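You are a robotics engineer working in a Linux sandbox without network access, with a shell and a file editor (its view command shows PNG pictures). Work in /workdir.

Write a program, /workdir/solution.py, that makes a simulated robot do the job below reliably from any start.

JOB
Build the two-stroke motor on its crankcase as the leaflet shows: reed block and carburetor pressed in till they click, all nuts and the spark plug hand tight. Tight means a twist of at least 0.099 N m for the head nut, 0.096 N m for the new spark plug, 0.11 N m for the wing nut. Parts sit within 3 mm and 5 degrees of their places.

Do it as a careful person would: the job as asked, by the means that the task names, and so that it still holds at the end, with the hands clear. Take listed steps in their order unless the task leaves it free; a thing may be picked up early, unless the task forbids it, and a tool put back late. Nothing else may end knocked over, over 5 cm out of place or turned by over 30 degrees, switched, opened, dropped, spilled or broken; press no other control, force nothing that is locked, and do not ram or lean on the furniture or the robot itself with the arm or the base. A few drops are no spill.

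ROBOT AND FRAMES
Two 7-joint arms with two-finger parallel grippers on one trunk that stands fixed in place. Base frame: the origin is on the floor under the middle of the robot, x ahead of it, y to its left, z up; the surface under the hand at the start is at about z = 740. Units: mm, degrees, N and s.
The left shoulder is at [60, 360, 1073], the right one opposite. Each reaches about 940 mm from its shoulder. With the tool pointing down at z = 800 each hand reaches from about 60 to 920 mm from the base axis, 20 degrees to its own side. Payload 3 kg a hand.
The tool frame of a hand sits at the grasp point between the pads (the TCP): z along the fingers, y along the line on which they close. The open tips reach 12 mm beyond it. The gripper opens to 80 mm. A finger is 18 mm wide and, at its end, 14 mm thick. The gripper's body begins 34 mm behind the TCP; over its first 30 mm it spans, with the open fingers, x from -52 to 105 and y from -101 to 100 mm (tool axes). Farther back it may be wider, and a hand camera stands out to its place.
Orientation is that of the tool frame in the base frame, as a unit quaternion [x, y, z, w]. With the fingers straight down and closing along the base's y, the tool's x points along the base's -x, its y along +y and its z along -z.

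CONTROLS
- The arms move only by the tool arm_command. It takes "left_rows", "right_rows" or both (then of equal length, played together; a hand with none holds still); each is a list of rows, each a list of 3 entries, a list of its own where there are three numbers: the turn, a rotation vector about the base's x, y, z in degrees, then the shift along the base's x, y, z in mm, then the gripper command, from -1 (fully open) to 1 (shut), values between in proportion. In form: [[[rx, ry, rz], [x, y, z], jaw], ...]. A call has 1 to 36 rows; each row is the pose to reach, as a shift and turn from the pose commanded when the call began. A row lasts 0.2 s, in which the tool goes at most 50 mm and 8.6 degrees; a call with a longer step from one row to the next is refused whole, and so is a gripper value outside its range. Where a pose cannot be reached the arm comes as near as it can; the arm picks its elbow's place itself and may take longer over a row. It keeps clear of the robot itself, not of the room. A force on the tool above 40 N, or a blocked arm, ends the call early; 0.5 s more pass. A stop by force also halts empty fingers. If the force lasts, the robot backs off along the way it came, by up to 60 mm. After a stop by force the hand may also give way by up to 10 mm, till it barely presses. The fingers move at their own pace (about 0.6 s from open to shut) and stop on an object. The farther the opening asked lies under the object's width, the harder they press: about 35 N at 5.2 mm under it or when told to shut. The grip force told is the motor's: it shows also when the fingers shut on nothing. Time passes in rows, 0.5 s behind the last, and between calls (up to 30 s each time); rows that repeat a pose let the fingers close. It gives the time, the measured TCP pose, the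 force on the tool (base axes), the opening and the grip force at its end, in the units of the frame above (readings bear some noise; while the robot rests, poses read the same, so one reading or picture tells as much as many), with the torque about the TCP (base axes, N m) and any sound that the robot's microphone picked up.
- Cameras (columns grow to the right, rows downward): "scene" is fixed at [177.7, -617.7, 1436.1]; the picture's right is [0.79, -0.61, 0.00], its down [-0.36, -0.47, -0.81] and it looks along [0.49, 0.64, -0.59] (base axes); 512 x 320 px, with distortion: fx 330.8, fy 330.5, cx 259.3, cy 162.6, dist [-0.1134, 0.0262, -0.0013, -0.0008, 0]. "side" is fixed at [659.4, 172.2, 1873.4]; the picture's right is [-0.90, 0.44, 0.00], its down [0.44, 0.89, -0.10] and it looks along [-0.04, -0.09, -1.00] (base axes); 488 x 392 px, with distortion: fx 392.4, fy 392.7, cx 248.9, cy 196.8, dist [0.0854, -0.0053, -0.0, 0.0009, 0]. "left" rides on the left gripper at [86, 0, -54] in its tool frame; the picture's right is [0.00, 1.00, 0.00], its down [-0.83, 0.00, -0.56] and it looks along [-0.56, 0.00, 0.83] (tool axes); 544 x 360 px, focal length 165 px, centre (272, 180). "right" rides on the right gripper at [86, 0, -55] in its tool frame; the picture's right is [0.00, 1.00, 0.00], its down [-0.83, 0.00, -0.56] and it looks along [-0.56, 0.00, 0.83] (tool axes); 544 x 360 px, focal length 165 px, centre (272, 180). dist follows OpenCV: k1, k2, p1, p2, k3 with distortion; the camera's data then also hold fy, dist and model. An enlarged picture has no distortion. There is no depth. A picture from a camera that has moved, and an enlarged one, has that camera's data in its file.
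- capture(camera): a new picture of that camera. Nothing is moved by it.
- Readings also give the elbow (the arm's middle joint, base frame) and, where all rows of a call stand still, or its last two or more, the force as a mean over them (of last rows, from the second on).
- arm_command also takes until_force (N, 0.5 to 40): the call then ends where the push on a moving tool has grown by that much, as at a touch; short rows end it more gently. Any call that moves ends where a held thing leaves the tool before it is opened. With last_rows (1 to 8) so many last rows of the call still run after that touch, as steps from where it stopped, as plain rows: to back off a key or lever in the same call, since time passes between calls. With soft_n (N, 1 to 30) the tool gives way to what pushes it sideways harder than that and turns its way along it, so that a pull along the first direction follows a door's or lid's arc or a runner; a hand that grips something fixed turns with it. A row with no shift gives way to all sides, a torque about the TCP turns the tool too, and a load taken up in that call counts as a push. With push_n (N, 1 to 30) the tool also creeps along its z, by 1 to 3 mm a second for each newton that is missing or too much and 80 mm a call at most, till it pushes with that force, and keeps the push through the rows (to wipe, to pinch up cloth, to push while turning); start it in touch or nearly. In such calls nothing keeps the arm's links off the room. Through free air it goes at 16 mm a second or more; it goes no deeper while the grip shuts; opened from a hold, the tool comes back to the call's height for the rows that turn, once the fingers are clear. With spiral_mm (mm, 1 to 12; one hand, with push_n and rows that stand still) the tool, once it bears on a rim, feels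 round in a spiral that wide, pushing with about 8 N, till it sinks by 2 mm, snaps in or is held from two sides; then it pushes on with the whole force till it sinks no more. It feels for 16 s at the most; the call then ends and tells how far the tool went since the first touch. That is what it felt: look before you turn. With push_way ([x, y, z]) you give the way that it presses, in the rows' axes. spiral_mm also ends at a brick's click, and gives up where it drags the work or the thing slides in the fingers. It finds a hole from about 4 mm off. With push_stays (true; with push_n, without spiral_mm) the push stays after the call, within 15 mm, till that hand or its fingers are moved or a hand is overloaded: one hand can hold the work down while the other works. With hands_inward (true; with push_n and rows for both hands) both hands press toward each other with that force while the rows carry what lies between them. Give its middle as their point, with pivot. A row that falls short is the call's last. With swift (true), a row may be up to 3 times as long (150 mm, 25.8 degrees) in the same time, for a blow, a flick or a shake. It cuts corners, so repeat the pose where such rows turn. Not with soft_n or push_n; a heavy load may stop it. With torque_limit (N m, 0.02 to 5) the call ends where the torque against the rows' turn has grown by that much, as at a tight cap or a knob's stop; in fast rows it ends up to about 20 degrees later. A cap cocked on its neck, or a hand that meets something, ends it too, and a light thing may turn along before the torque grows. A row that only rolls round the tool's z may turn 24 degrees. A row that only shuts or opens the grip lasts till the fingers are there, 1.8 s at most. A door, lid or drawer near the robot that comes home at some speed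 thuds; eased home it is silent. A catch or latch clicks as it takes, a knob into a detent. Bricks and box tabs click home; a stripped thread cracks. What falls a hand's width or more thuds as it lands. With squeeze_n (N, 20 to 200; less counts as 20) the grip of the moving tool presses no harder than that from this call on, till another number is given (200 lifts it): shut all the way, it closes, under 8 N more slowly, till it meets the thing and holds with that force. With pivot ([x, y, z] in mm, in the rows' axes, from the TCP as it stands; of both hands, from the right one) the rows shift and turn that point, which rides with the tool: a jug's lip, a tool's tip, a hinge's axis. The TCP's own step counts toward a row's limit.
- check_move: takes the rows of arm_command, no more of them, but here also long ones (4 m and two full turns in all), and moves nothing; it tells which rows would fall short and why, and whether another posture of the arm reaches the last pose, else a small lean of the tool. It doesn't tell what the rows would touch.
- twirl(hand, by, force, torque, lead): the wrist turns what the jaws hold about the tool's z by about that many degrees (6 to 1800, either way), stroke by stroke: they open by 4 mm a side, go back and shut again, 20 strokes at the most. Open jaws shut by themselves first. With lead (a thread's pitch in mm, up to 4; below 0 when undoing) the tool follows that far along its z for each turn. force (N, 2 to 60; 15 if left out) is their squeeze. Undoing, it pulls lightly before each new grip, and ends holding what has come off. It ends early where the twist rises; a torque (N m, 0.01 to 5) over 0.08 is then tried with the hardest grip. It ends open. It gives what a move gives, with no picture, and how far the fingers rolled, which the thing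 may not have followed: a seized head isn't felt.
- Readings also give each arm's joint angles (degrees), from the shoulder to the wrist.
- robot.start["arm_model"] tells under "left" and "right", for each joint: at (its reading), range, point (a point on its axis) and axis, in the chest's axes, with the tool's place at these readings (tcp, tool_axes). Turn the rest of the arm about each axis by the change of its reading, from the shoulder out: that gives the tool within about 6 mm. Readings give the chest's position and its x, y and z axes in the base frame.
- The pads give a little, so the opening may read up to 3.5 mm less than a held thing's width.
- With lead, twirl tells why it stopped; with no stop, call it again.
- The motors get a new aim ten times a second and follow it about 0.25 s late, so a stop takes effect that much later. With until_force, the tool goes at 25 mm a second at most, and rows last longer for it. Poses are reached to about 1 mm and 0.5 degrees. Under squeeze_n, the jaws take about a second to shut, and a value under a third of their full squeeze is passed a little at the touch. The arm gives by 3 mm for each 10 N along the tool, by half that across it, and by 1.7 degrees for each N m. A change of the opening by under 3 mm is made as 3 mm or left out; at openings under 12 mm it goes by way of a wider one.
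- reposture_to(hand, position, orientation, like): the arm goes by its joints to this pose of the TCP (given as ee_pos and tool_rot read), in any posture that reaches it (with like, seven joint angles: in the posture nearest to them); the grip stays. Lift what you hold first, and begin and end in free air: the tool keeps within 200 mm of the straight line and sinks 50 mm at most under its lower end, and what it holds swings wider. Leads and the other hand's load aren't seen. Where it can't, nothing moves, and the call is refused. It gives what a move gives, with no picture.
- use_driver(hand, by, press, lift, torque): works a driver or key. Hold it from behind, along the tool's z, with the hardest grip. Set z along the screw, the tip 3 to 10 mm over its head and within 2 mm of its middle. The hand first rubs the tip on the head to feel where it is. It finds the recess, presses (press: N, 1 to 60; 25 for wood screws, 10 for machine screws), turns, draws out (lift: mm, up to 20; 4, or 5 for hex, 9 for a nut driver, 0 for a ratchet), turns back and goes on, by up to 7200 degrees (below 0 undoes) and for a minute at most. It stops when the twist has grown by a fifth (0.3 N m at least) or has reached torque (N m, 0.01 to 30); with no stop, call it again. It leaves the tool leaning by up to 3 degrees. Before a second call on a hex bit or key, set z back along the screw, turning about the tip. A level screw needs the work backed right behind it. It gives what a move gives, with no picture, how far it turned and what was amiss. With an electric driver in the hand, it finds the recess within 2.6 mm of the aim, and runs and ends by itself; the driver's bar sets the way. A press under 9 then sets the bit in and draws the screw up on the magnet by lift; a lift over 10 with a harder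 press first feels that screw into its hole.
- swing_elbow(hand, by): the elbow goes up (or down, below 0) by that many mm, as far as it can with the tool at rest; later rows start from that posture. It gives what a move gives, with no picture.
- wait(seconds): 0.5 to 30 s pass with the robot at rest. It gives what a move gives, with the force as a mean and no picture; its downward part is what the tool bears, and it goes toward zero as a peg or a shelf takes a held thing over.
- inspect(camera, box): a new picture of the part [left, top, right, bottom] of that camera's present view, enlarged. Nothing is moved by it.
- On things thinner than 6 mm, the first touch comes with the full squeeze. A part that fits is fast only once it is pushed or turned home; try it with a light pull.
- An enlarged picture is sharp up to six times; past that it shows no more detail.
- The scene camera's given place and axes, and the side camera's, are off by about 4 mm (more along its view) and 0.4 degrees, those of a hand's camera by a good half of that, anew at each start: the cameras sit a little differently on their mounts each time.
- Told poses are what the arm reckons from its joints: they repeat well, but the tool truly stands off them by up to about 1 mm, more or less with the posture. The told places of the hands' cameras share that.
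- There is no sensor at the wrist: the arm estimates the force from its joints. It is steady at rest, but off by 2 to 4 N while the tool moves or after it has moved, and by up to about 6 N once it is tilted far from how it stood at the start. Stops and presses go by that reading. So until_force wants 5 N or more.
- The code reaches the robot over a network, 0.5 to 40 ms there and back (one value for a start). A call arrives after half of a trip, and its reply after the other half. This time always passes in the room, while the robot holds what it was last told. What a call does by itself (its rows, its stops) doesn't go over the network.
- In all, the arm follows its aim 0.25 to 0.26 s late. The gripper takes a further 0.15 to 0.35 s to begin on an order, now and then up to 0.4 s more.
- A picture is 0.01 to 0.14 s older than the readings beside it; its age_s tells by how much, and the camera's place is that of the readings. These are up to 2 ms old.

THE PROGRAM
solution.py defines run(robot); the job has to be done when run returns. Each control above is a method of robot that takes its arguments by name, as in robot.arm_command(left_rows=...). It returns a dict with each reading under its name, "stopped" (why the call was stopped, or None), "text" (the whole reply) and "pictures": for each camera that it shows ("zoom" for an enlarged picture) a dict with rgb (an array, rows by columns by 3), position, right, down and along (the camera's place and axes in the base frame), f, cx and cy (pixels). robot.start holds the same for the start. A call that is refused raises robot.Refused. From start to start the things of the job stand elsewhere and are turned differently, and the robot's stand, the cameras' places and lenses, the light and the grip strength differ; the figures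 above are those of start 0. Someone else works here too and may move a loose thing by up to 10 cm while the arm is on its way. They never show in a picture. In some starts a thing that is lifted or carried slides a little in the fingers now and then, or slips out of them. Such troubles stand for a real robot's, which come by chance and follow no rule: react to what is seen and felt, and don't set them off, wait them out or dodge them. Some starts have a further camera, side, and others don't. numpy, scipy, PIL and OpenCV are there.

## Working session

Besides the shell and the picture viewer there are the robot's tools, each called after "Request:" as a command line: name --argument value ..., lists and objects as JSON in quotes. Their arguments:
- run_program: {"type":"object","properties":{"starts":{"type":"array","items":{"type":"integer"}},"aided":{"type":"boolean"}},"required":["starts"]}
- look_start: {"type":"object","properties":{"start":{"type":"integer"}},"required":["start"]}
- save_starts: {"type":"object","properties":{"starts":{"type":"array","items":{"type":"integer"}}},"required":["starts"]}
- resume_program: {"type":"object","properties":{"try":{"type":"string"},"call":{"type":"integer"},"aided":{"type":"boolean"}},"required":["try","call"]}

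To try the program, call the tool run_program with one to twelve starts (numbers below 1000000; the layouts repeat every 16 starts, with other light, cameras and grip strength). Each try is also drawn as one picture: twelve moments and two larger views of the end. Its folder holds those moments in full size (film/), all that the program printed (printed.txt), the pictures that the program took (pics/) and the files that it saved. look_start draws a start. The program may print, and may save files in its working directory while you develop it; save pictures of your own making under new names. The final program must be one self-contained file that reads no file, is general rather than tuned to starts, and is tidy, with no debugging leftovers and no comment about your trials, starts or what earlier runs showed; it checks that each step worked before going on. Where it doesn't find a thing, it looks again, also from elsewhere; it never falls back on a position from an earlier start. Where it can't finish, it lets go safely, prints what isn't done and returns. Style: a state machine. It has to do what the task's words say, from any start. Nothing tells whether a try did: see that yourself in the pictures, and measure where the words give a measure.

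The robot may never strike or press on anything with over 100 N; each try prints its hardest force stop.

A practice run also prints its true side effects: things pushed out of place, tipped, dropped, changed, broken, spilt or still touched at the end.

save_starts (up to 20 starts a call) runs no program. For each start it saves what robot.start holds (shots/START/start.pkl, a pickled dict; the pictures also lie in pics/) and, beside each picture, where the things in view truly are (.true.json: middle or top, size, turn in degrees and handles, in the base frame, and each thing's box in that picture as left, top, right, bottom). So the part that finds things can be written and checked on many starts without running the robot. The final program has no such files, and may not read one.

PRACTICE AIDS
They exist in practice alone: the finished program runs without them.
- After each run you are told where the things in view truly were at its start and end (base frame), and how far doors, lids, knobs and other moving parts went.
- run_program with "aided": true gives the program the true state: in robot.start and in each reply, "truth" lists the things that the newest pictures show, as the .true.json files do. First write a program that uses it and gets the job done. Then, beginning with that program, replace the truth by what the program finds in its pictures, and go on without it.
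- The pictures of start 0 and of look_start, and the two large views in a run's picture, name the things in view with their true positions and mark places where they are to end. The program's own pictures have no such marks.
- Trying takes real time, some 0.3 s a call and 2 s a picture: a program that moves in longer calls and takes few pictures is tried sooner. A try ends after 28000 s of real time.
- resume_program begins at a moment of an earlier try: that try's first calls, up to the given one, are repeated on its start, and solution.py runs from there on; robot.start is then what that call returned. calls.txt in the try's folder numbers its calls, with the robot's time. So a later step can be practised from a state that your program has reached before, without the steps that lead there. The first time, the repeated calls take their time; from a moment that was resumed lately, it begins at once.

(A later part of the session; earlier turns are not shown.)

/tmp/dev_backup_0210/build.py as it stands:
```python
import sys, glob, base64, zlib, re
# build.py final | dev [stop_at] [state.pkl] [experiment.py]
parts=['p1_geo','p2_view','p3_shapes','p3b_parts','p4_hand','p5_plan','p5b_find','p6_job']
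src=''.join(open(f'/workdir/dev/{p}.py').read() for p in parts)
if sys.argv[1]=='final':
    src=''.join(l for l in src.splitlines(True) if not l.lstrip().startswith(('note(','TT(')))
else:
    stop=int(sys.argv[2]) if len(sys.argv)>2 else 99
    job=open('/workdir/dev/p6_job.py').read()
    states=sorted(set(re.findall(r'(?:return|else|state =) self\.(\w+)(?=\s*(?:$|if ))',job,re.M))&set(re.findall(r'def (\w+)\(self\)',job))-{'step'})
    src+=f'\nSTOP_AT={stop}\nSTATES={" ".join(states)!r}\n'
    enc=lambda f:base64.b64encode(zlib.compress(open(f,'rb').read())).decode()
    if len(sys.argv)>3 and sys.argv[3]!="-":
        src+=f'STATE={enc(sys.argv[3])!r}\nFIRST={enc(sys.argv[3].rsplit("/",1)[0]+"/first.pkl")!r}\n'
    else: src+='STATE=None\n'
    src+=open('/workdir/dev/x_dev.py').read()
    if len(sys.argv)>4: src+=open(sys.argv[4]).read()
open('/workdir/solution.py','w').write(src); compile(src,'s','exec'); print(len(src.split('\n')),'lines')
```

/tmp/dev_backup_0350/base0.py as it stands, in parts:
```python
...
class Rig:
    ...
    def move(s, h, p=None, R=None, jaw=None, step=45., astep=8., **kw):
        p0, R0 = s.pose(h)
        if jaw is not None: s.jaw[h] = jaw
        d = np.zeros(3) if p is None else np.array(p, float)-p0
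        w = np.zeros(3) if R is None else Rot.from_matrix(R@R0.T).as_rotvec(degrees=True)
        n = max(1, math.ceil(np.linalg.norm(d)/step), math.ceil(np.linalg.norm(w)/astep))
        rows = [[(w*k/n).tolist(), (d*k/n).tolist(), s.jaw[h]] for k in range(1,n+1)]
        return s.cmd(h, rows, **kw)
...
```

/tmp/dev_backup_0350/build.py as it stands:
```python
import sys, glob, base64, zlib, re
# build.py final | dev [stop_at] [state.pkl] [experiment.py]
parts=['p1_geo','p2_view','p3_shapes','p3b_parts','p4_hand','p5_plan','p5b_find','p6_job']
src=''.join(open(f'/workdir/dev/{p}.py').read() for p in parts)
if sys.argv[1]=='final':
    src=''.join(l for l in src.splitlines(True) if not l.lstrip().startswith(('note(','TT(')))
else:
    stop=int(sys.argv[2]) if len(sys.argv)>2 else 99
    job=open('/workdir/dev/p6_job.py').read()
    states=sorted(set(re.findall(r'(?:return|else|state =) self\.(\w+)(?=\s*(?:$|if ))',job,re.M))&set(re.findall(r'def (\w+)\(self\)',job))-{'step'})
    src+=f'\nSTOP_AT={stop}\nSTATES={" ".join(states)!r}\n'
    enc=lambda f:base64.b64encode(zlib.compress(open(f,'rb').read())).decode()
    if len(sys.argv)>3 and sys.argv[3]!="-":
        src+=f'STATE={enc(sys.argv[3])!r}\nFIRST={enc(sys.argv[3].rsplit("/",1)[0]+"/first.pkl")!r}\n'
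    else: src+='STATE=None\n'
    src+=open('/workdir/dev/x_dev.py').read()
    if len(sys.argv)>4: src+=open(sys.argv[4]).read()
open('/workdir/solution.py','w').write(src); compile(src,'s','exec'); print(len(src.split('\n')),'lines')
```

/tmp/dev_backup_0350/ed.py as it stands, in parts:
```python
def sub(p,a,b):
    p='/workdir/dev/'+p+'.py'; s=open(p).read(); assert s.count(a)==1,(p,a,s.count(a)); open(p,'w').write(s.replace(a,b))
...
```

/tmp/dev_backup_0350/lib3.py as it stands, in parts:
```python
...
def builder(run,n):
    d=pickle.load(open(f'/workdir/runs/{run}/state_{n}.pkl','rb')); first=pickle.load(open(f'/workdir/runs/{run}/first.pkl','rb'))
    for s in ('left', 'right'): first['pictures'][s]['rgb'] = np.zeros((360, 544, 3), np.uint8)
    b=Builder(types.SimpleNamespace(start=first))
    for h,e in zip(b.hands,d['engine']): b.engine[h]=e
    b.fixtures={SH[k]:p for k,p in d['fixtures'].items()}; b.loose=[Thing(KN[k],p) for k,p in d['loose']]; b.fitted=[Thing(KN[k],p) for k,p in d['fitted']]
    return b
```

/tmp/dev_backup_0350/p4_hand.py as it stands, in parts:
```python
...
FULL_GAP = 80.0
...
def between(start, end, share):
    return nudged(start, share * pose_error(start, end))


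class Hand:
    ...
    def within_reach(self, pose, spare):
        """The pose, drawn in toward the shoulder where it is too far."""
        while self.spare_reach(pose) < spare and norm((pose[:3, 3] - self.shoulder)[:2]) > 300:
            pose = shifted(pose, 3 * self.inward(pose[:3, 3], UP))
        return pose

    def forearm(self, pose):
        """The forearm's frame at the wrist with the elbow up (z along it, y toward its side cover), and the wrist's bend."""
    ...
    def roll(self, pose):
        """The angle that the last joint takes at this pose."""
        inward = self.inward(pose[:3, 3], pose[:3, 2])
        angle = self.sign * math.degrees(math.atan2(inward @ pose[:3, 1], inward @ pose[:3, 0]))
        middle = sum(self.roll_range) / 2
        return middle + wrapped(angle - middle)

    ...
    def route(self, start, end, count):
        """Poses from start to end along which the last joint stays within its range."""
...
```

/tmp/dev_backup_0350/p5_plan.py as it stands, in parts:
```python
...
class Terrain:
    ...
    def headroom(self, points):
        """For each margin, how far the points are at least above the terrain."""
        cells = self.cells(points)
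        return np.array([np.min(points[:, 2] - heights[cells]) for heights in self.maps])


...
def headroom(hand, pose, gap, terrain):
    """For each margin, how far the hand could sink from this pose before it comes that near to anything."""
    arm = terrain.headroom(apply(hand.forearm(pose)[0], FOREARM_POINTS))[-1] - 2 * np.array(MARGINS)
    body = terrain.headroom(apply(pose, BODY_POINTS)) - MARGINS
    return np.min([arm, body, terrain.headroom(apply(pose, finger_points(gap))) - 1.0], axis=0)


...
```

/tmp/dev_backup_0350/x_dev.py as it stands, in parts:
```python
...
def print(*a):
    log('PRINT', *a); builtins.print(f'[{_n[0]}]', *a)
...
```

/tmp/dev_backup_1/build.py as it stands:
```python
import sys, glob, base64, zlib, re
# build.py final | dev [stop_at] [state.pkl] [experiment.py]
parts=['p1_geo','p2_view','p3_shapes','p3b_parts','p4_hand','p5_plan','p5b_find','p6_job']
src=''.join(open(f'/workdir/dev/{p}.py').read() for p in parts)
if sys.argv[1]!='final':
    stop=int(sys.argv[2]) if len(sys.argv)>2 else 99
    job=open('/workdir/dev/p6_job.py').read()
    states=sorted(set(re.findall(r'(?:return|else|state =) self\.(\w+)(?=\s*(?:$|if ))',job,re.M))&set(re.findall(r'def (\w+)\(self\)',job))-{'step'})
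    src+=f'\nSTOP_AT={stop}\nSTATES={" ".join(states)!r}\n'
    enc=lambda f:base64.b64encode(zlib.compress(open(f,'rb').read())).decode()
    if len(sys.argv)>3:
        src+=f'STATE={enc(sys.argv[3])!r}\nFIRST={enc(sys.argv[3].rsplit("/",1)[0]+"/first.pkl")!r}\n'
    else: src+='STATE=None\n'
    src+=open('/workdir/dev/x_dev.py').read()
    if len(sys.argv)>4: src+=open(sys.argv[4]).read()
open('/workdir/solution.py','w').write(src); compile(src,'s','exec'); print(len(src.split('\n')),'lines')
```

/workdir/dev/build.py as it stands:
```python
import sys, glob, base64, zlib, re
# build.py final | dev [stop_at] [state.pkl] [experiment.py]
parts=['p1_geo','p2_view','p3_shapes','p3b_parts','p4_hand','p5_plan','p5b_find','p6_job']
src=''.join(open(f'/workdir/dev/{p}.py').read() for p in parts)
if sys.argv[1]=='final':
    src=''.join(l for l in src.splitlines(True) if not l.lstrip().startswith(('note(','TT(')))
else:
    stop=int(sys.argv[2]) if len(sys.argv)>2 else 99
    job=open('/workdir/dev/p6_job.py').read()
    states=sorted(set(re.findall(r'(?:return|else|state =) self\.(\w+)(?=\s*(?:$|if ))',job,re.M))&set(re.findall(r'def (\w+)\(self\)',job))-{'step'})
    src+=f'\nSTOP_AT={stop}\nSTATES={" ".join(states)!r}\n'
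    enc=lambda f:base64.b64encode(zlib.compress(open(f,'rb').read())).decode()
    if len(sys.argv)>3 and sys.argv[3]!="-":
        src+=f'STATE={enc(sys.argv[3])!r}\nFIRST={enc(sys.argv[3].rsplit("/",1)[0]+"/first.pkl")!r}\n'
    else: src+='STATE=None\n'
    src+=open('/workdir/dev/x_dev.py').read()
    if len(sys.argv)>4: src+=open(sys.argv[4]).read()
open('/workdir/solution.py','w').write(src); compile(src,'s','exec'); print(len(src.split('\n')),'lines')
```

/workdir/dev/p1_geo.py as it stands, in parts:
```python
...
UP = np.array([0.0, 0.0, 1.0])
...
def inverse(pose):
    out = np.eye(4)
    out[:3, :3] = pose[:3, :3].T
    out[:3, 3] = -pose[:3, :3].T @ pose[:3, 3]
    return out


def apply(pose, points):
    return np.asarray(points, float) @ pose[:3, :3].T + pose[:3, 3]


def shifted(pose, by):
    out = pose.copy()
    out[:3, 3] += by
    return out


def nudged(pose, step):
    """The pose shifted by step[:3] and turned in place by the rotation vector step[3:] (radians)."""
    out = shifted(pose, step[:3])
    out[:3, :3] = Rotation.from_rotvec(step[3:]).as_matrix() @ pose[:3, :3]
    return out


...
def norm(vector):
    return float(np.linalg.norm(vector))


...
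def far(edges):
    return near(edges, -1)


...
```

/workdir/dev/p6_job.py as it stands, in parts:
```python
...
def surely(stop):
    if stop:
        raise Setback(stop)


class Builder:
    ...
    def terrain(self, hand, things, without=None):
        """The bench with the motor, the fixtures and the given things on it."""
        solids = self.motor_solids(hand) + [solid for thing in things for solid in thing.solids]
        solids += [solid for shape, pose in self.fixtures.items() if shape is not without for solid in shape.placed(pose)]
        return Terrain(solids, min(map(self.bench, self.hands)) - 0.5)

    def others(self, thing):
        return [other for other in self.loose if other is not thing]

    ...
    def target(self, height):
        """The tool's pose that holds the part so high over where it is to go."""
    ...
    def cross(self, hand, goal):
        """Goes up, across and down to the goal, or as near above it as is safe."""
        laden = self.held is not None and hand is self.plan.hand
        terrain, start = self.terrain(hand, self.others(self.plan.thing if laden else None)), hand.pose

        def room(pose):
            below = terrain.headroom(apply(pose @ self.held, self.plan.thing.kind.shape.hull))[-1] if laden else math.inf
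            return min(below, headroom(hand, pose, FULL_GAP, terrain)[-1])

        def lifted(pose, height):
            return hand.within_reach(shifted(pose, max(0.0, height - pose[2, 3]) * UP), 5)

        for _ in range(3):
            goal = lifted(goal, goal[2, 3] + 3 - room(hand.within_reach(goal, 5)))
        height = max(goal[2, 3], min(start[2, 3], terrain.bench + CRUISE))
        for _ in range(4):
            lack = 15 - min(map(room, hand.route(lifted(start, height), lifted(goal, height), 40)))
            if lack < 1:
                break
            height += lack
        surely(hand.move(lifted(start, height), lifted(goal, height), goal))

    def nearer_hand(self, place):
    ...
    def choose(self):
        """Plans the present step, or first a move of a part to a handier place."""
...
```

View /workdir/runs/069_start216/film.png

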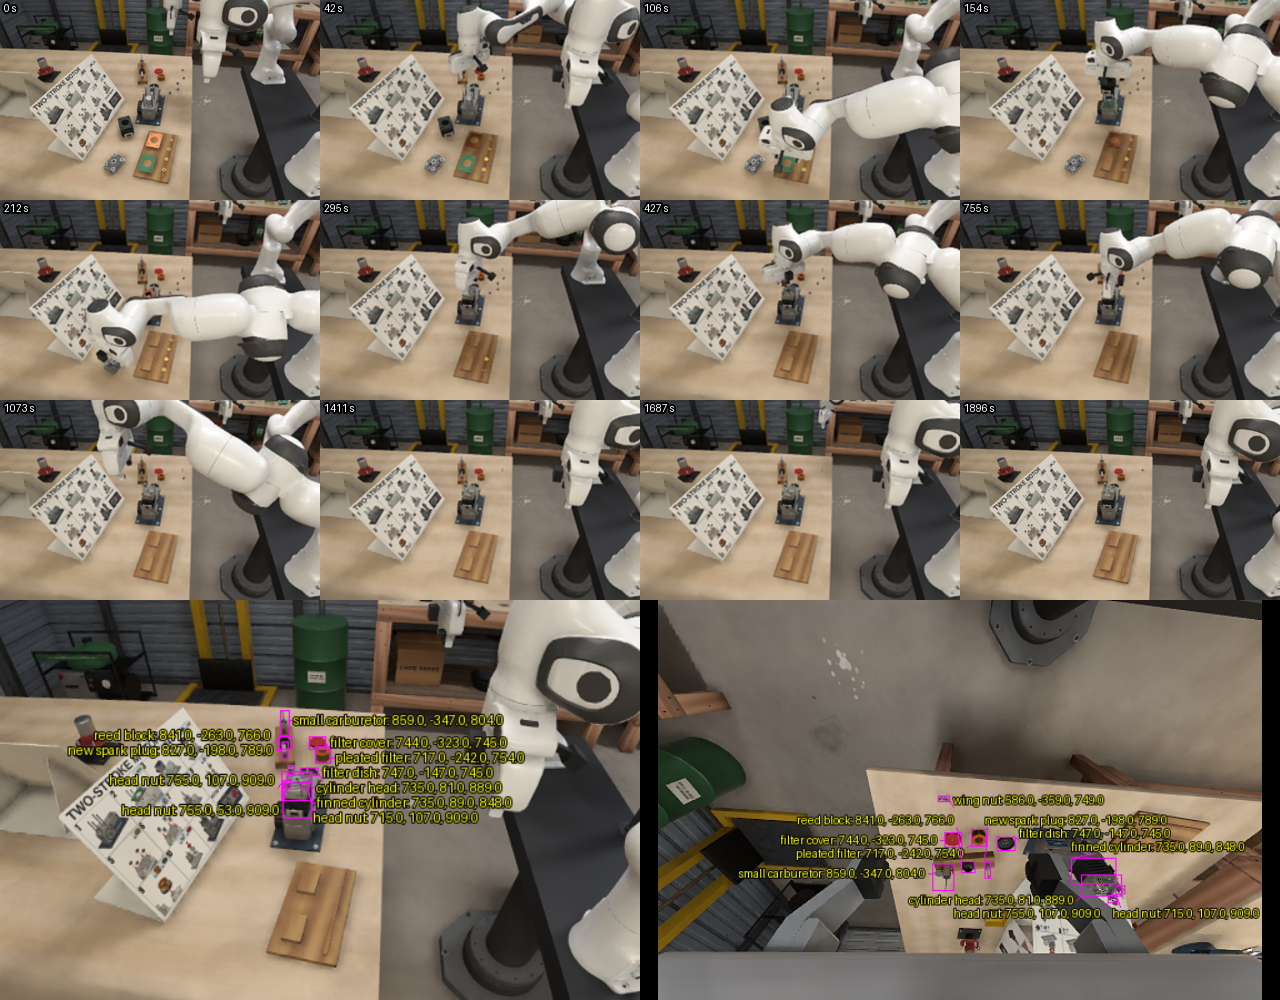

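View /workdir/runs/069_start220/film.png

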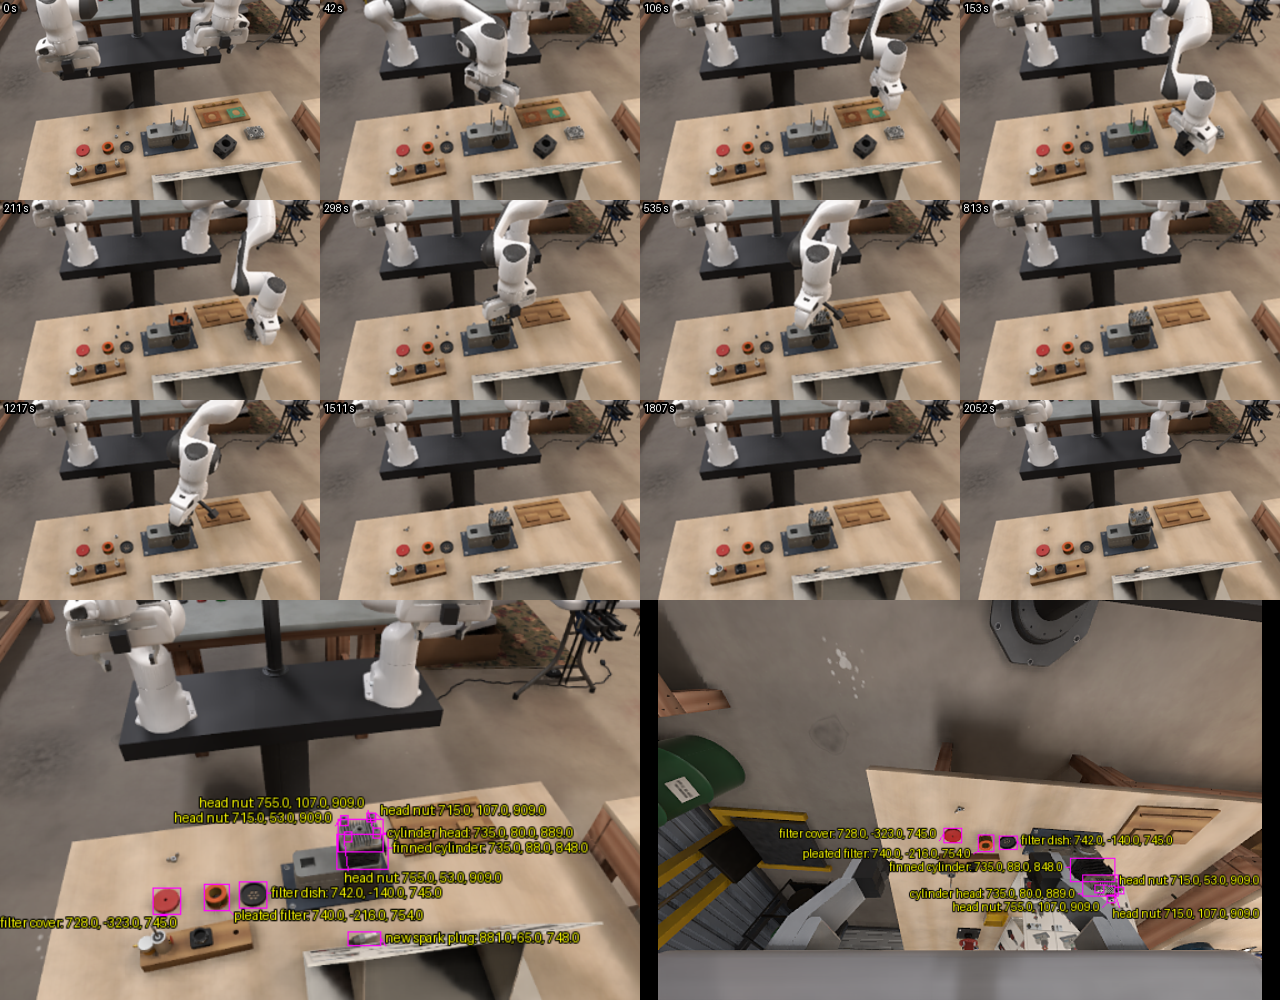

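```bash
cd /workdir; cat dev/lib3.py dev/ed.py; sed -n 1,140p dev/x_dev.py; grep -n -A7 "^BOARD\|^RACK \|^LEAFLET" dev/p3_shapes.py; ls runs/067_start209 | head -50
```

```text
import sys, types
sys.path.insert(0,'/workdir/dev')
exec(open('/workdir/dev/lib2.py').read())
for f in ('p3b_parts','p5_plan','p5b_find'): exec(open(f'/workdir/dev/{f}.py').read())
def hands(s):
    r=types.SimpleNamespace(start=pickle.load(open(f'/workdir/shots/{s%16}/start.pkl','rb')))
    return [Hand(r,h,[]) for h in('left','right')]
def load_views(run):
    f=open(f'{run}/views.pkl','rb'); L={}
    while True:
        try: n,side,pose,gap,d=pickle.load(f)
        except EOFError: break
        L[n]=(side,pose,gap,d)
    return L
def mkview(d,run=None):
    if 'jpg' in d: rgb=cv2.imdecode(np.frombuffer(d['jpg'],np.uint8),1)[:,:,::-1]
    else:
        best=min(glob.glob(run+'/pics/*zoom.json'),key=lambda f:(lambda j:norm(np.array(j['position'])-d['pose'][:3,3])+abs(j['f']-d['f'])+abs(j['cx']-.5-d['centre'][0]))(json.load(open(f))))
        rgb=cv2.imread(best[:-4]+'png')[:,:,::-1]
    P=d['pose']; v=unkeep(dict(rgb=rgb,position=P[:3,3],right=P[:3,0],down=P[:3,1],along=P[:3,2],f=d['f'],cx=d['centre'][0]+.5,cy=d['centre'][1]+.5,blockers=d['blockers']))
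    return v
import re
def fits(run):
    out=[]
    for l in open(f'{run}/log.txt'):
        m=re.match(r'\[(\d+)\]\s+fit (\d+) (\w+) (\w+) \(([^)]*)\) y(\S+) t(\S+)',l)
        if m: out.append((int(m[1]),m[3],m[4],frame([float(x) for x in m[5].split(',')],float(m[6]))))
    return out
def overlay(v,S,p,sc=1.0,col=(0,255,0),flip=True):
    im=np.ascontiguousarray(v.rgb[:,:,::-1].astype(np.uint8)); im=cv2.resize(im,None,fx=sc,fy=sc,interpolation=cv2.INTER_CUBIC)
    e,_=v.seen(S,p)
    for q in v.outline(e)[1]: cv2.circle(im,tuple(np.round(((q+.5)*sc-.5)*16).astype(int)),18,col,-1,cv2.LINE_AA,4)
    return im[::-1,::-1].copy() if flip else im
def tile(ims,cols,out='/tmp/a.png'):
    h=max(i.shape[0] for i in ims); w=max(i.shape[1] for i in ims)
    ims=[cv2.copyMakeBorder(i,0,h-i.shape[0],0,w-i.shape[1],0) for i in ims]
    while len(ims)%cols: ims.append(np.zeros_like(ims[0]))
    cv2.imwrite(out,np.vstack([np.hstack(ims[i:i+cols]) for i in range(0,len(ims),cols)]))
def desc(p): return f'({p[0,3]:.2f},{p[1,3]:.2f},{p[2,3]:.2f}) y{yaw_of(p):.1f} t{tilt_of(p):.1f}'
np.set_printoptions(precision=2,suppress=True,linewidth=200)
exec(open('/workdir/dev/p6_job.py').read())
KN={k.name:k for k,_ in STEPS}|{f'F{i}':k for i,k in enumerate(FALLEN)}; SH={k:v for k,v in list(globals().items()) if isinstance(v,Shape)}
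def builder(run,n):
    d=pickle.load(open(f'/workdir/runs/{run}/state_{n}.pkl','rb')); first=pickle.load(open(f'/workdir/runs/{run}/first.pkl','rb'))
    for s in ('left', 'right'): first['pictures'][s]['rgb'] = np.zeros((360, 544, 3), np.uint8)
    b=Builder(types.SimpleNamespace(start=first))
    for h,e in zip(b.hands,d['engine']): b.engine[h]=e
    b.fixtures={SH[k]:p for k,p in d['fixtures'].items()}; b.loose=[Thing(KN[k],p) for k,p in d['loose']]; b.fitted=[Thing(KN[k],p) for k,p in d['fitted']]
    return b
def sub(p,a,b):
    p='/workdir/dev/'+p+'.py'; s=open(p).read(); assert s.count(a)==1,(p,a,s.count(a)); open(p,'w').write(s.replace(a,b))
def cut(p,a,b,new):
    """replace from the start of a up to (not including) b"""
    p='/workdir/dev/'+p+'.py'; s=open(p).read(); assert s.count(a)==1,(p,a,s.count(a)); i=s.index(a); j=s.index(b,i+1) if b else len(s); open(p,'w').write(s[:i]+new+s[j:])


# ================================================================ dev hooks
import pickle, time, sys, base64, zlib, builtins, traceback
np.set_printoptions(precision=2, suppress=True, linewidth=200)
_log = []
_n = [0]
def log(*a):
    _log.append(f'[{_n[0]}] ' + ' '.join(str(x) for x in a))
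    with open('log.txt', 'a') as f: f.write(_log[-1] + '\n')
def note(*a): log('  NOTE', *[round(x, 2) if isinstance(x, float) else x for x in a])
def print(*a):
    log('PRINT', *a); builtins.print(f'[{_n[0]}]', *a)
def desc(p): return f'({p[0,3]:.2f},{p[1,3]:.2f},{p[2,3]:.2f}) y{yaw_of(p):.1f} t{tilt_of(p):.1f}'
class Proxy:
    def __init__(s, r): s.r = r; s.start = r.start; s.Refused = r.Refused; s.truth = None
    def __getattr__(s, name):
        def call(**kw):
            r = getattr(s.r, name)(**kw); _n[0] += 1
            if r.get('truth'): s.truth = r['truth']
            if name == 'inspect' and 'heard' in r['text']: log('    inspect', re.findall('heard:.*', r['text']))
            if name != 'inspect':
                side = 'left' if 'left_rows' in kw or kw.get('hand') == 'left' else 'right'
                opts = {k: v for k, v in kw.items() if not k.endswith('rows') and k != 'hand'}
                extra = [l for l in r['text'].split('\n') if not re.match(r'(left|right)(_| joints allow)|time|chest|stops so far', l)]
                if 'reach' in r['text']: extra.append(str(r[side + '_joint angles']))
                if side + '_ee_pos' in r:
                    log('   ', name[:5], side[0], len(kw.get(side + '_rows', ())), opts or '', r[side + '_ee_pos'], 'F', r[side + '_wrist_force'], 'M', r[side + '_moment'], 'gap', r[side + '_finger_gap'], r[side + '_finger_force'], 't', r['time'], 'q', [round(q) for q in r[side + '_joint angles'][:5:2]], ' '.join(extra)[:400])
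            return r
        return call
SHAPES = {k: v for k, v in list(globals().items()) if isinstance(v, Shape)}
KINDS = {k.name: k for k, _ in STEPS} | {f'F{i}': k for i, k in enumerate(FALLEN)}
SHAPES |= {f'F{i}': k.shape for i, k in enumerate(FALLEN)}
def kname(k): return next(n for n, v in KINDS.items() if v is k)
def sname(shape): return next((k for k, v in SHAPES.items() if v is shape), '?')
def keep(v): return dict(rgb=v.rgb.astype(np.uint8), pose=v.pose, f=v.focal, centre=v.centre, blockers=[(s.half, s.corner, s.pose) for s in v.blockers])
_fit = fit
_k = [0]
def show(views, shape, pose, out, who):
    cl = [round(clarity(v, shape, out) or 0, 2) for v in views]
    _k[0] += 1
    log('  fit', _k[0], who, sname(shape), desc(out), 'moved', np.r_[(out - pose)[:3, 3], turn_between(pose, out)], cl)
    v = views[-1]
    if v.size[0] <= 1100:
        im = np.ascontiguousarray(v.rgb[:, :, ::-1].astype(np.uint8))
        e, _ = v.seen(shape, out)
        for q in v.outline(e)[1]: cv2.circle(im, tuple(np.round(q * 16).astype(int)), 14, (0, 255, 0), -1, cv2.LINE_AA, 4)
        cv2.imwrite(f'f{_k[0]:03d}_{_n[0]}_{who[:6]}.jpg', im)
def fit(views, shape, pose, spread, *a, **kw):
    out = _fit(views, shape, pose, spread, *a, **kw)
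    who = sys._getframe(1).f_code.co_name
    if who not in ('sightings', 'stray_poses', '<listcomp>', 'track', '<genexpr>'): show(views, shape, pose, out, who)
    return out
_track = track
def track(view, shape, poses, *a, **kw):
    out = _track(view, shape, poses, *a, **kw)
    show([view], shape, poses[0], out[0], sys._getframe(1).f_code.co_name)
    return out
QUIET = False
_look = Hand.look
def look(self, *a, **kw):
    v = _look(self, *a, **kw)
    with open('views.pkl', 'ab') as f:
        d = keep(v); d['jpg'] = cv2.imencode('.jpg', d.pop('rgb')[:, :, ::-1], [1, 97, cv2.IMWRITE_JPEG_SAMPLING_FACTOR, cv2.IMWRITE_JPEG_SAMPLING_FACTOR_444])[1].tobytes(); pickle.dump((_n[0], self.side, v.tool, self.gap, d), f)
    return v
Hand.look = look
def dump(b):
    th = lambda L: [(kname(t.kind), t.pose) for t in L]
    d = dict(n=_n[0], engine=[b.engine[h] for h in b.hands], fixtures={sname(s): p for s, p in b.fixtures.items()}, loose=th(b.loose), fitted=th(b.fitted), surveys=b.surveys, sounds=b.sounds,
             hands=[(h.correction, h.asked_gap, h.offset, h.mount) for h in b.hands])
    pickle.dump(d, open(f'state_{_n[0]}.pkl', 'wb'))
def restore(robot, d):
    first = pickle.loads(zlib.decompress(base64.b64decode(FIRST)))
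    for s in ('left', 'right'): first['pictures'][s]['rgb'] = np.zeros((360, 544, 3), np.uint8)
    now = robot.start; robot.start = first
    b = Builder(robot); _n[0] = d['n']
    now = robot.r.wait(seconds=0.5); _n[0] += 1
    for h, e, c in zip(b.hands, d['engine'], d['hands']): h.reading = now; h.aim = h.pose; h.correction, h.asked_gap, h.offset, h.mount = c; b.engine[h] = e
    b.fixtures = {SHAPES[k]: p for k, p in d['fixtures'].items()}
    b.loose = [Thing(KINDS[k], p) for k, p in d['loose']]; b.fitted = [Thing(KINDS[k], p) for k, p in d['fitted']]; b.surveys = d['surveys']
    b.sounds[:] = d.get('sounds', ['snap'] * sum(t.kind.finish == 'press' for t in b.fitted))
    for h in b.hands: h.calibrated = True
    return b
def _wrap(name):
    f = getattr(Builder, name)
    def g(self):
        if name == 'choose':
            dump(self)
            if len(self.fitted) >= STOP_AT: return None
        log(name.upper(), (self.step[0].name if len(self.fitted) < len(STEPS) else ''), len(self.fitted))
        if name == 'recover':
            for cam in ('scene', (self.plan.hand.side if self.plan else 'right')): self.hands[0].robot.capture(camera=cam); tr(self, self.step[0].name.split()[-1][:5])
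        nm = self.step[0].name.split()[-1][:5]
        r = f(self)
        if name == 'choose' and self.plan:
            p = self.plan; log('  plan', p.hand.side, round(p.cost), desc(p.thing.pose), 'hold', desc(p.hold @ frame(pitch=180)), 'rock', p.rock, 'yaw', p.yaw, 'rel', round(p.release, 1), 'spot', p.spot is not None and desc(p.spot), kname(p.thing.kind), '->', kname(p.becomes), p.grip.width, 'grounded' * int(p.grounded), 'makeshift' * p.grip.makeshift)
        if name == 'verify': tr(self, nm)
        if name == 'survey': log('  found', len(self.loose), [(t.kind.name, t.pose[:2, 3].round()) for t in self.loose] if len(self.loose) != len(STEPS) - len(self.fitted) else '')
        return r
    g.__name__ = name
    setattr(Builder, name, g)
for _name in STATES.split(): _wrap(_name)
_run = run
def run(robot):
    robot = Proxy(robot); t = time.time()
    try:
        if STATE is None:
            d = {k: v for k, v in robot.start.items() if k not in ('pictures', 'truth')}
            d['pictures'] = {s: {k: v for k, v in robot.start['pictures'][s].items() if k != 'rgb'} for s in ('left', 'right')}
            pickle.dump(d, open('first.pkl', 'wb'))
            _run(robot)
        else:
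            open('first.pkl', 'wb').write(zlib.decompress(base64.b64decode(FIRST)))
            b = restore(robot, pickle.loads(zlib.decompress(base64.b64decode(STATE))))
            Builder.__init__ = lambda self, r: self.__dict__.update(b.__dict__)
            Builder.find_crankcase = EXPERIMENT if 'EXPERIMENT' in globals() else lambda self: self.choose
            _run(robot)
    except Exception:
        print(traceback.format_exc()[-900:])
    log('END', round(time.time() - t))
def tr(self,*names):
    t=self.hands[0].robot.truth or []
    log('TRUTH',*[(x['name'],x['centre'],x['yaw'],x['tilt'],x['foot_top_z']) for x in t if any(n in x['name'] for n in names)])
def TT(self,hand):
    tr(self,'wing','carb','reed','cover')
70:LEAFLET = leaflet_shape()
71:BOARD = Shape(
72-    [far(rectangle(120, 70, 3, 9.5, count=16)), near(rectangle(120, 70, 3, 0, count=16)),
73-     *(line((-104, y, 18), (104, y, 18), 12) for y in (-47.6, -40.4))],
74-    [Solid(120, 70, 0, 0, 10), Solid(105, 3.7, 0, 10, 18, (0, -44)), *(Solid(30, 21, 0, 10, 20, (x, 28.5)) for x in (-60, 60))],
75-    360, 4.0)
76:RACK = Shape(
77-    [rectangle(105, 30, 3, 25.5, count=14), near(rectangle(105, 30, 3, 0, count=14))],
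78-    [Solid(105, 30, 0, 0, RACK_HEIGHT)], 180, 4.0)
79-GASKET = Shape(
80-    [far(rectangle(39, 29, 7, 1.5)), near(rectangle(39, 29, 7, 0)), through_hole(18.1, 1.5, count=36),
81-     *(through_hole(3.33, 1.5, stud, 12) for stud in STUDS)],
82-    [Solid(39, 29, 6, 0.7, 0.8)], 180, 2.5)
83-CYLINDER = Shape(
calls.txt
f001_13_calibr.jpg
f002_13_calibr.jpg
f003_13_calibr.jpg
f004_13_calibr.jpg
f005_13_calibr.jpg
f006_13_calibr.jpg
f007_27_calibr.jpg
f008_27_calibr.jpg
f009_27_calibr.jpg
f010_27_calibr.jpg
f011_27_calibr.jpg
f012_27_calibr.jpg
f013_46_approa.jpg
f014_50_grip.jpg
f015_53_study_.jpg
f016_56_study_.jpg
f017_57_regist.jpg
f018_59_study_.jpg
f019_66_seen_o.jpg
f020_70_approa.jpg
f021_72_approa.jpg
f022_76_grip.jpg
f023_79_study_.jpg
f024_81_study_.jpg
f025_82_regist.jpg
f026_84_study_.jpg
f027_91_seen_o.jpg
f028_93_approa.jpg
f029_97_grip.jpg
f030_100_study_.jpg
f031_102_study_.jpg
f032_103_regist.jpg
f033_105_study_.jpg
f034_112_seen_o.jpg
f035_114_approa.jpg
f036_118_grip.jpg
f037_121_study_.jpg
f038_123_study_.jpg
f039_124_regist.jpg
f040_126_study_.jpg
f041_133_seen_o.jpg
f042_135_approa.jpg
f043_139_grip.jpg
f044_142_study_.jpg
f045_144_study_.jpg
f046_145_regist.jpg
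f047_147_study_.jpg
f048_154_seen_o.jpg
f049_156_approa.jpg
```

```bash
cd /workdir; cp -r dev /tmp/dev_backup_0452; python - <<'E'
exec(open('/workdir/dev/ed.py').read())
sub('p6_job','''        """Goes up, across and down to the goal, or as near above it as is safe."""
''','''        """Goes up, across and down to the goal, or as near above it as is safe. A held part rises only where
        something is in its way, so that it wouldn't fall far."""
''')
sub('p6_job','''        surely(hand.move(lifted(start, height), lifted(goal, height), goal))
''','''        way = [lifted(start, height), lifted(goal, height)]
        if laden:
            legs = math.ceil(max(1, norm((goal - start)[:2, 3]) / 40, abs(hand.roll(goal) - hand.roll(start)) / 15))
            poses = way[:1] + hand.route(*way, 4 * legs)
            least = np.maximum.accumulate([max(start[2, 3] + 5, pose[2, 3] + 15 - room(pose)) for pose in poses])
            way = [hand.within_reach(shifted(pose, min(0.0, least[:4 * leg + 7][-1] - pose[2, 3]) * UP), 5)
                   for leg, pose in enumerate(poses[::4])]
        surely(hand.move(*way, goal))
''')
E
cat > /tmp/t1.py <<'E'
import time,sys
exec(open('/workdir/dev/lib3.py').read())
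note=lambda *a:None
run=sys.argv[1]
ns=sorted(int(f.split('_')[-1][:-4]) for f in glob.glob(f'/workdir/runs/{run}/state_*.pkl'))
for n in ns:
    b=builder(run,n)
    if len(b.fitted) in (5,6,10,19): continue
    if b.choose().__name__!='approach': continue
    p=b.plan; h=p.hand; start=shifted(p.grasp,25*UP)
    h.reading=dict(h.reading); h.reading[h.side+'_ee_pos']=start[:3,3]; h.reading[h.side+'_tool_rot']=Rotation.from_matrix(start[:3,:3]).as_quat(); h.aim=start
    b.held=inverse(p.grasp)@p.thing.pose
    got=[]
    def command(steps,**k):
        got.extend(nudged(h.aim,s) for s in steps); h.aim=got[-1]
    h.command=command
    t=time.time(); b.cross(h,b.target(35+p.thing.kind.entry*(p.spot is None))); t=time.time()-t
    T=b.terrain(h,b.others(p.thing)); P=[start]+got
    fine=[between(a,c,s) for a,c in zip(P,P[1:]) for s in (.33,.66,1)][3:]
    room=[min(T.headroom(apply(q@b.held,p.thing.kind.shape.hull))[-1],headroom(h,q,FULL_GAP,T)[-1]) for q in fine]
    print(p.thing.kind.name,h.side,'relay'*(p.spot is not None),'rows',len(got),'minroom %.0f'%min(room),'reach %.0f'%min(map(h.spare_reach,got)),'bend %.0f'%min(h.forearm(q)[1] for q in got),'roll %.0f'%min(map(h.spare_roll,got)),'t %.1f'%t)
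    print('    ',' '.join('%d,%d,%d'%tuple((q@b.held)[:3,3]-(0,0,740)) for q in P))
E
(timeout 100 python /tmp/t1.py 067_start209 > /tmp/o1 2>&1 & timeout 100 python /tmp/t1.py 067_start214 > /tmp/o2 2>&1; wait); cat /tmp/o1 /tmp/o2
```

```text
base gasket left  rows 32 minroom 15 reach 71 bend 36 roll 48 t 0.1
     704,418,44 704,418,49 705,407,49 706,395,49 707,384,49 708,373,49 709,361,49 710,350,49 711,339,49 712,328,49 713,316,49 714,305,55 715,294,61 716,282,67 717,271,67 718,260,67 719,248,67 720,237,95 721,226,122 722,215,149 723,203,161 724,192,173 725,181,185 726,169,185 727,158,185 728,147,185 729,135,185 730,124,185 731,113,185 732,102,185 733,90,185 734,79,185 734,79,206
cylinder left  rows 28 minroom 15 reach 24 bend 55 roll 53 t 0.3
     851,193,24 851,193,29 849,187,29 848,181,29 846,176,30 844,171,30 842,166,30 840,162,30 838,157,57 835,153,84 832,150,109 829,146,134 825,142,143 821,139,153 817,136,170 812,132,187 807,129,187 802,125,187 796,122,187 790,118,187 784,114,187 777,110,187 771,105,187 764,101,187 756,96,187 749,90,187 742,85,187 734,79,187 734,79,206
cylinder left  rows 10 minroom 15 reach 14 bend 57 roll 141 t 0.1
     851,193,24 851,193,55 851,193,86 843,186,119 836,178,152 828,171,186 804,148,186 781,125,186 757,102,186 734,79,186 734,79,206
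head gasket left  rows 11 minroom 15 reach 71 bend 33 roll 111 t 0.2
     676,301,44 676,301,49 686,264,49 689,252,82 692,239,116 695,227,149 700,209,167 705,190,185 715,153,194 724,116,194 734,79,194 734,79,206
cylinder head left  rows 29 minroom 15 reach 35 bend 50 roll 54 t 0.1
     826,396,24 826,396,29 823,384,29 819,372,29 816,361,29 813,349,29 809,337,29 806,325,29 802,314,49 799,302,69 796,290,89 792,278,109 789,267,128 785,255,148 782,243,153 778,232,158 775,220,163 772,208,171 768,196,178 765,185,186 761,173,186 758,161,186 755,150,186 751,138,186 748,126,186 744,114,186 741,103,186 738,91,186 734,79,186 734,79,206
washer left  rows 25 minroom 15 reach 42 bend 29 roll 53 t 0.1
     637,449,42 637,449,47 643,431,47 648,413,47 653,395,47 659,377,47 664,359,47 669,341,47 675,323,47 680,305,47 683,293,84 687,281,121 690,269,158 696,251,169 701,233,180 706,214,187 712,196,193 717,178,193 722,160,193 728,142,193 733,124,193 738,106,193 744,88,193 749,70,193 754,52,193 754,52,206
washer left  rows 23 minroom 15 reach 78 bend 26 roll 79 t 0.2
     614,352,42 614,352,47 619,337,47 624,322,47 629,307,47 634,292,47 639,277,47 644,262,47 649,247,47 654,232,47 658,222,81 661,212,114 664,202,148 669,187,153 674,172,158 679,157,176 684,142,193 689,127,193 694,112,193 699,97,193 704,82,193 709,67,193 714,52,193 714,52,206
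head nut left  rows 11 minroom 15 reach 41 bend 39 roll 118 t 0.2
     562,-70,23 562,-70,50 573,-63,83 583,-56,117 594,-50,150 610,-39,168 626,-29,185 658,-9,185 690,11,186 722,31,186 754,52,186 754,52,206
head nut left  rows 11 minroom 15 reach 67 bend 51 roll 94 t 0.2
     639,-98,23 639,-98,62 639,-98,102 639,-98,141 652,-64,156 658,-47,171 664,-30,185 677,3,186 689,38,186 702,72,186 714,106,186 714,106,206
head nut right  rows 12 minroom 15 reach 27 bend 33 roll 117 t 0.2
     659,-201,23 659,-201,39 667,-165,39 675,-128,57 679,-110,75 683,-92,93 687,-74,116 691,-56,140 695,-37,162 698,-19,185 706,16,187 714,52,187 714,52,205
spark plug right  rows 12 minroom 15 reach 28 bend 44 roll 64 t 0.2
     843,-137,49 843,-137,54 827,-106,54 820,-90,79 812,-75,104 804,-59,124 796,-43,144 789,-28,171 781,-12,198 765,18,198 750,49,198 734,80,198 734,80,206
reed block right  rows 30 minroom 15 reach 25 bend 40 roll 51 t 0.1
     863,-199,49 863,-199,60 859,-192,60 854,-184,61 850,-177,61 846,-169,61 841,-162,61 837,-155,61 833,-148,62 829,-141,62 825,-134,62 821,-128,62 817,-121,72 813,-115,81 809,-109,81 805,-103,81 801,-97,88 796,-91,94 792,-85,104 787,-79,114 782,-73,120 778,-68,126 773,-62,126 768,-56,126 762,-51,126 757,-45,126 752,-39,126 746,-33,125 740,-28,125 735,-22,125 735,-22,133
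carburetor right  rows 11 minroom 15 reach 30 bend 40 roll 68 t 0.1
     885,-268,49 885,-268,54 866,-237,54 847,-206,54 828,-175,54 810,-145,54 800,-129,78 791,-114,103 772,-83,123 753,-52,123 734,-21,123 734,-21,144
filter dish right  rows 9 minroom 15 reach 44 bend 47 roll 122 t 0.2
     740,-142,23 740,-142,63 740,-142,103 740,-142,144 738,-112,162 738,-97,181 737,-82,199 736,-52,199 734,-22,199 734,-22,219
pleated filter right  rows 12 minroom 15 reach 43 bend 40 roll 122 t 0.2
     722,-227,23 722,-227,28 722,-215,59 723,-204,90 724,-193,121 725,-175,138 726,-158,156 728,-124,167 729,-107,183 730,-90,199 732,-56,199 734,-22,199 734,-22,219
filter cover right  rows 20 minroom 15 reach 23 bend 51 roll 119 t 0.1
     839,-366,23 839,-366,28 833,-347,28 827,-328,28 821,-308,28 816,-289,28 810,-270,28 804,-251,28 798,-232,67 792,-213,106 787,-194,124 781,-174,141 775,-155,164 769,-136,186 763,-117,193 757,-98,199 752,-79,199 746,-60,199 740,-41,199 734,-21,199 734,-21,213
wing nut right  rows 13 minroom 15 reach 43 bend 25 roll 92 t 0.1
     612,-290,23 612,-290,28 627,-256,28 642,-223,28 658,-189,28 661,-181,62 665,-172,97 669,-164,131 673,-156,166 688,-122,186 704,-89,199 719,-55,199 734,-21,199 734,-21,219
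cylinder head left relay rows 16 minroom 15 reach 28 bend 29 roll 111 t 0.2
     861,356,24 861,356,29 847,342,48 833,329,66 806,303,66 779,276,67 752,250,67 725,224,67 698,197,86 670,171,86 643,145,86 616,118,86 589,92,86 562,66,86 535,40,86 535,40,60 535,40,34
base gasket left  rows 13 minroom 15 reach 71 bend 33 roll 131 t 0.1
     677,389,44 677,389,49 684,350,49 691,311,49 699,273,49 702,253,71 706,234,94 708,221,124 711,208,155 713,196,186 720,157,195 728,118,195 735,80,195 735,80,206
cylinder left  rows 8 minroom 15 reach 30 bend 62 roll 122 t 0.2
     821,203,24 821,203,69 821,203,114 810,188,150 799,172,187 778,141,187 756,111,187 735,80,187 735,80,207
head gasket left  rows 9 minroom 15 reach 71 bend 37 roll 141 t 0.2
     707,272,44 707,272,49 710,253,88 713,234,127 715,214,157 718,195,186 724,157,186 729,118,186 735,80,186 735,80,207
cylinder head left  rows 15 minroom 15 reach 69 bend 29 roll 115 t 0.2
     536,40,24 536,40,49 547,42,82 558,44,115 569,46,149 585,50,156 602,53,164 619,56,175 635,60,187 652,63,187 668,66,187 685,70,187 701,73,187 718,76,187 735,80,187 735,80,207
washer left  rows 15 minroom 15 reach 42 bend 30 roll 125 t 0.2
     641,240,42 641,240,47 648,229,81 654,219,115 660,208,149 670,193,161 679,177,174 689,162,184 698,146,194 707,130,194 717,115,194 726,99,194 736,84,194 745,68,194 755,52,194 755,52,207
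washer left  rows 21 minroom 15 reach 78 bend 25 roll 79 t 0.2
     603,385,42 603,385,47 609,366,47 616,348,47 622,329,47 628,311,47 634,292,47 641,274,47 647,256,53 653,237,59 657,225,89 661,212,119 665,200,149 672,182,172 678,163,194 684,145,194 690,126,194 696,108,194 703,89,194 709,71,194 715,53,194 715,53,206
head nut left  rows 11 minroom 15 reach 40 bend 38 roll 116 t 0.2
     557,-66,24 557,-66,50 568,-59,84 579,-53,117 590,-46,150 606,-36,168 623,-26,185 656,-6,185 689,13,186 722,33,186 755,53,186 755,53,206
head nut left  rows 11 minroom 15 reach 65 bend 50 roll 69 t 0.2
     631,-109,24 631,-109,50 645,-73,65 650,-61,94 654,-49,123 659,-37,152 666,-19,169 673,-1,186 687,34,187 701,70,187 715,107,187 715,107,207
head nut right  rows 12 minroom 15 reach 26 bend 37 roll 117 t 0.1
     710,-250,24 710,-250,29 711,-212,29 711,-174,29 712,-155,61 712,-136,93 713,-98,94 713,-79,133 713,-60,172 714,-22,186 714,15,188 715,53,188 715,53,206
head nut right  rows 13 minroom 15 reach 26 bend 30 roll 117 t 0.2
     646,-224,24 646,-224,29 655,-189,29 663,-154,48 672,-120,58 676,-102,76 680,-85,94 685,-68,117 689,-50,140 693,-33,163 698,-16,186 706,18,188 715,53,188 715,53,206
spark plug right  rows 14 minroom 15 reach 32 bend 18 roll 45 t 0.2
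     900,-150,50 900,-150,55 890,-135,55 879,-121,55 858,-93,57 848,-78,89 838,-64,122 827,-49,137 817,-35,152 806,-21,175 796,-6,199 776,22,199 755,51,199 735,80,199 735,80,207
reed block right  rows 10 minroom 15 reach 11 bend 35 roll 139 t 0.1
     887,-214,50 887,-214,60 865,-186,60 843,-159,60 822,-131,84 811,-118,99 800,-104,114 779,-76,114 757,-49,114 735,-21,114 735,-21,134
carburetor right  rows 11 minroom 15 reach 26 bend 42 roll 125 t 0.2
     871,-285,50 871,-285,55 854,-252,55 837,-219,55 820,-186,55 803,-153,55 794,-137,79 786,-120,104 769,-87,123 752,-54,127 735,-21,127 735,-21,145
filter dish right  rows 12 minroom 15 reach 43 bend 53 roll 122 t 0.2
     771,-126,24 771,-126,64 771,-126,104 771,-126,144 766,-113,172 762,-100,200 757,-87,200 753,-74,200 748,-61,200 744,-47,200 739,-34,200 735,-21,200 735,-21,220
pleated filter right  rows 11 minroom 15 reach 42 bend 53 roll 122 t 0.1
     791,-215,24 791,-215,61 791,-215,99 786,-199,126 781,-183,154 772,-150,157 767,-134,173 763,-118,189 754,-86,200 744,-53,200 735,-21,200 735,-21,220
filter cover right  rows 13 minroom 15 reach 44 bend 39 roll 119 t 0.1
     738,-356,24 738,-356,29 738,-319,29 738,-282,29 737,-244,29 737,-207,29 737,-189,69 736,-170,108 736,-151,148 736,-133,187 736,-96,200 735,-58,200 735,-21,200 735,-21,214
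wing nut right  rows 13 minroom 15 reach 43 bend 25 roll 92 t 0.1
     615,-315,24 615,-315,29 630,-278,29 645,-241,29 660,-205,29 665,-192,70 670,-180,111 675,-168,152 682,-150,169 690,-131,187 705,-95,200 720,-58,200 735,-21,200 735,-21,220
```

```bash
cd /workdir; python - <<'E'
exec(open('/workdir/dev/ed.py').read())
sub('p6_job','max(start[2, 3] + 5, pose','max(start[2, 3] + 10, pose')
E
python dev/build.py final; cp solution.py /tmp/final_v3.py; diff /tmp/final_v2.py solution.py
```

```text
2021 lines
1416c1416,1417
<         """Goes up, across and down to the goal, or as near above it as is safe."""
---
>         """Goes up, across and down to the goal, or as near above it as is safe. A held part rises only where
>         something is in its way, so that it wouldn't fall far."""
1435c1436,1443
<         surely(hand.move(lifted(start, height), lifted(goal, height), goal))
---
>         way = [lifted(start, height), lifted(goal, height)]
>         if laden:
>             legs = math.ceil(max(1, norm((goal - start)[:2, 3]) / 40, abs(hand.roll(goal) - hand.roll(start)) / 15))
>             poses = way[:1] + hand.route(*way, 4 * legs)
>             least = np.maximum.accumulate([max(start[2, 3] + 10, pose[2, 3] + 15 - room(pose)) for pose in poses])
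>             way = [hand.within_reach(shifted(pose, min(0.0, least[:4 * leg + 7][-1] - pose[2, 3]) * UP), 5)
>                    for leg, pose in enumerate(poses[::4])]
>         surely(hand.move(*way, goal))
```

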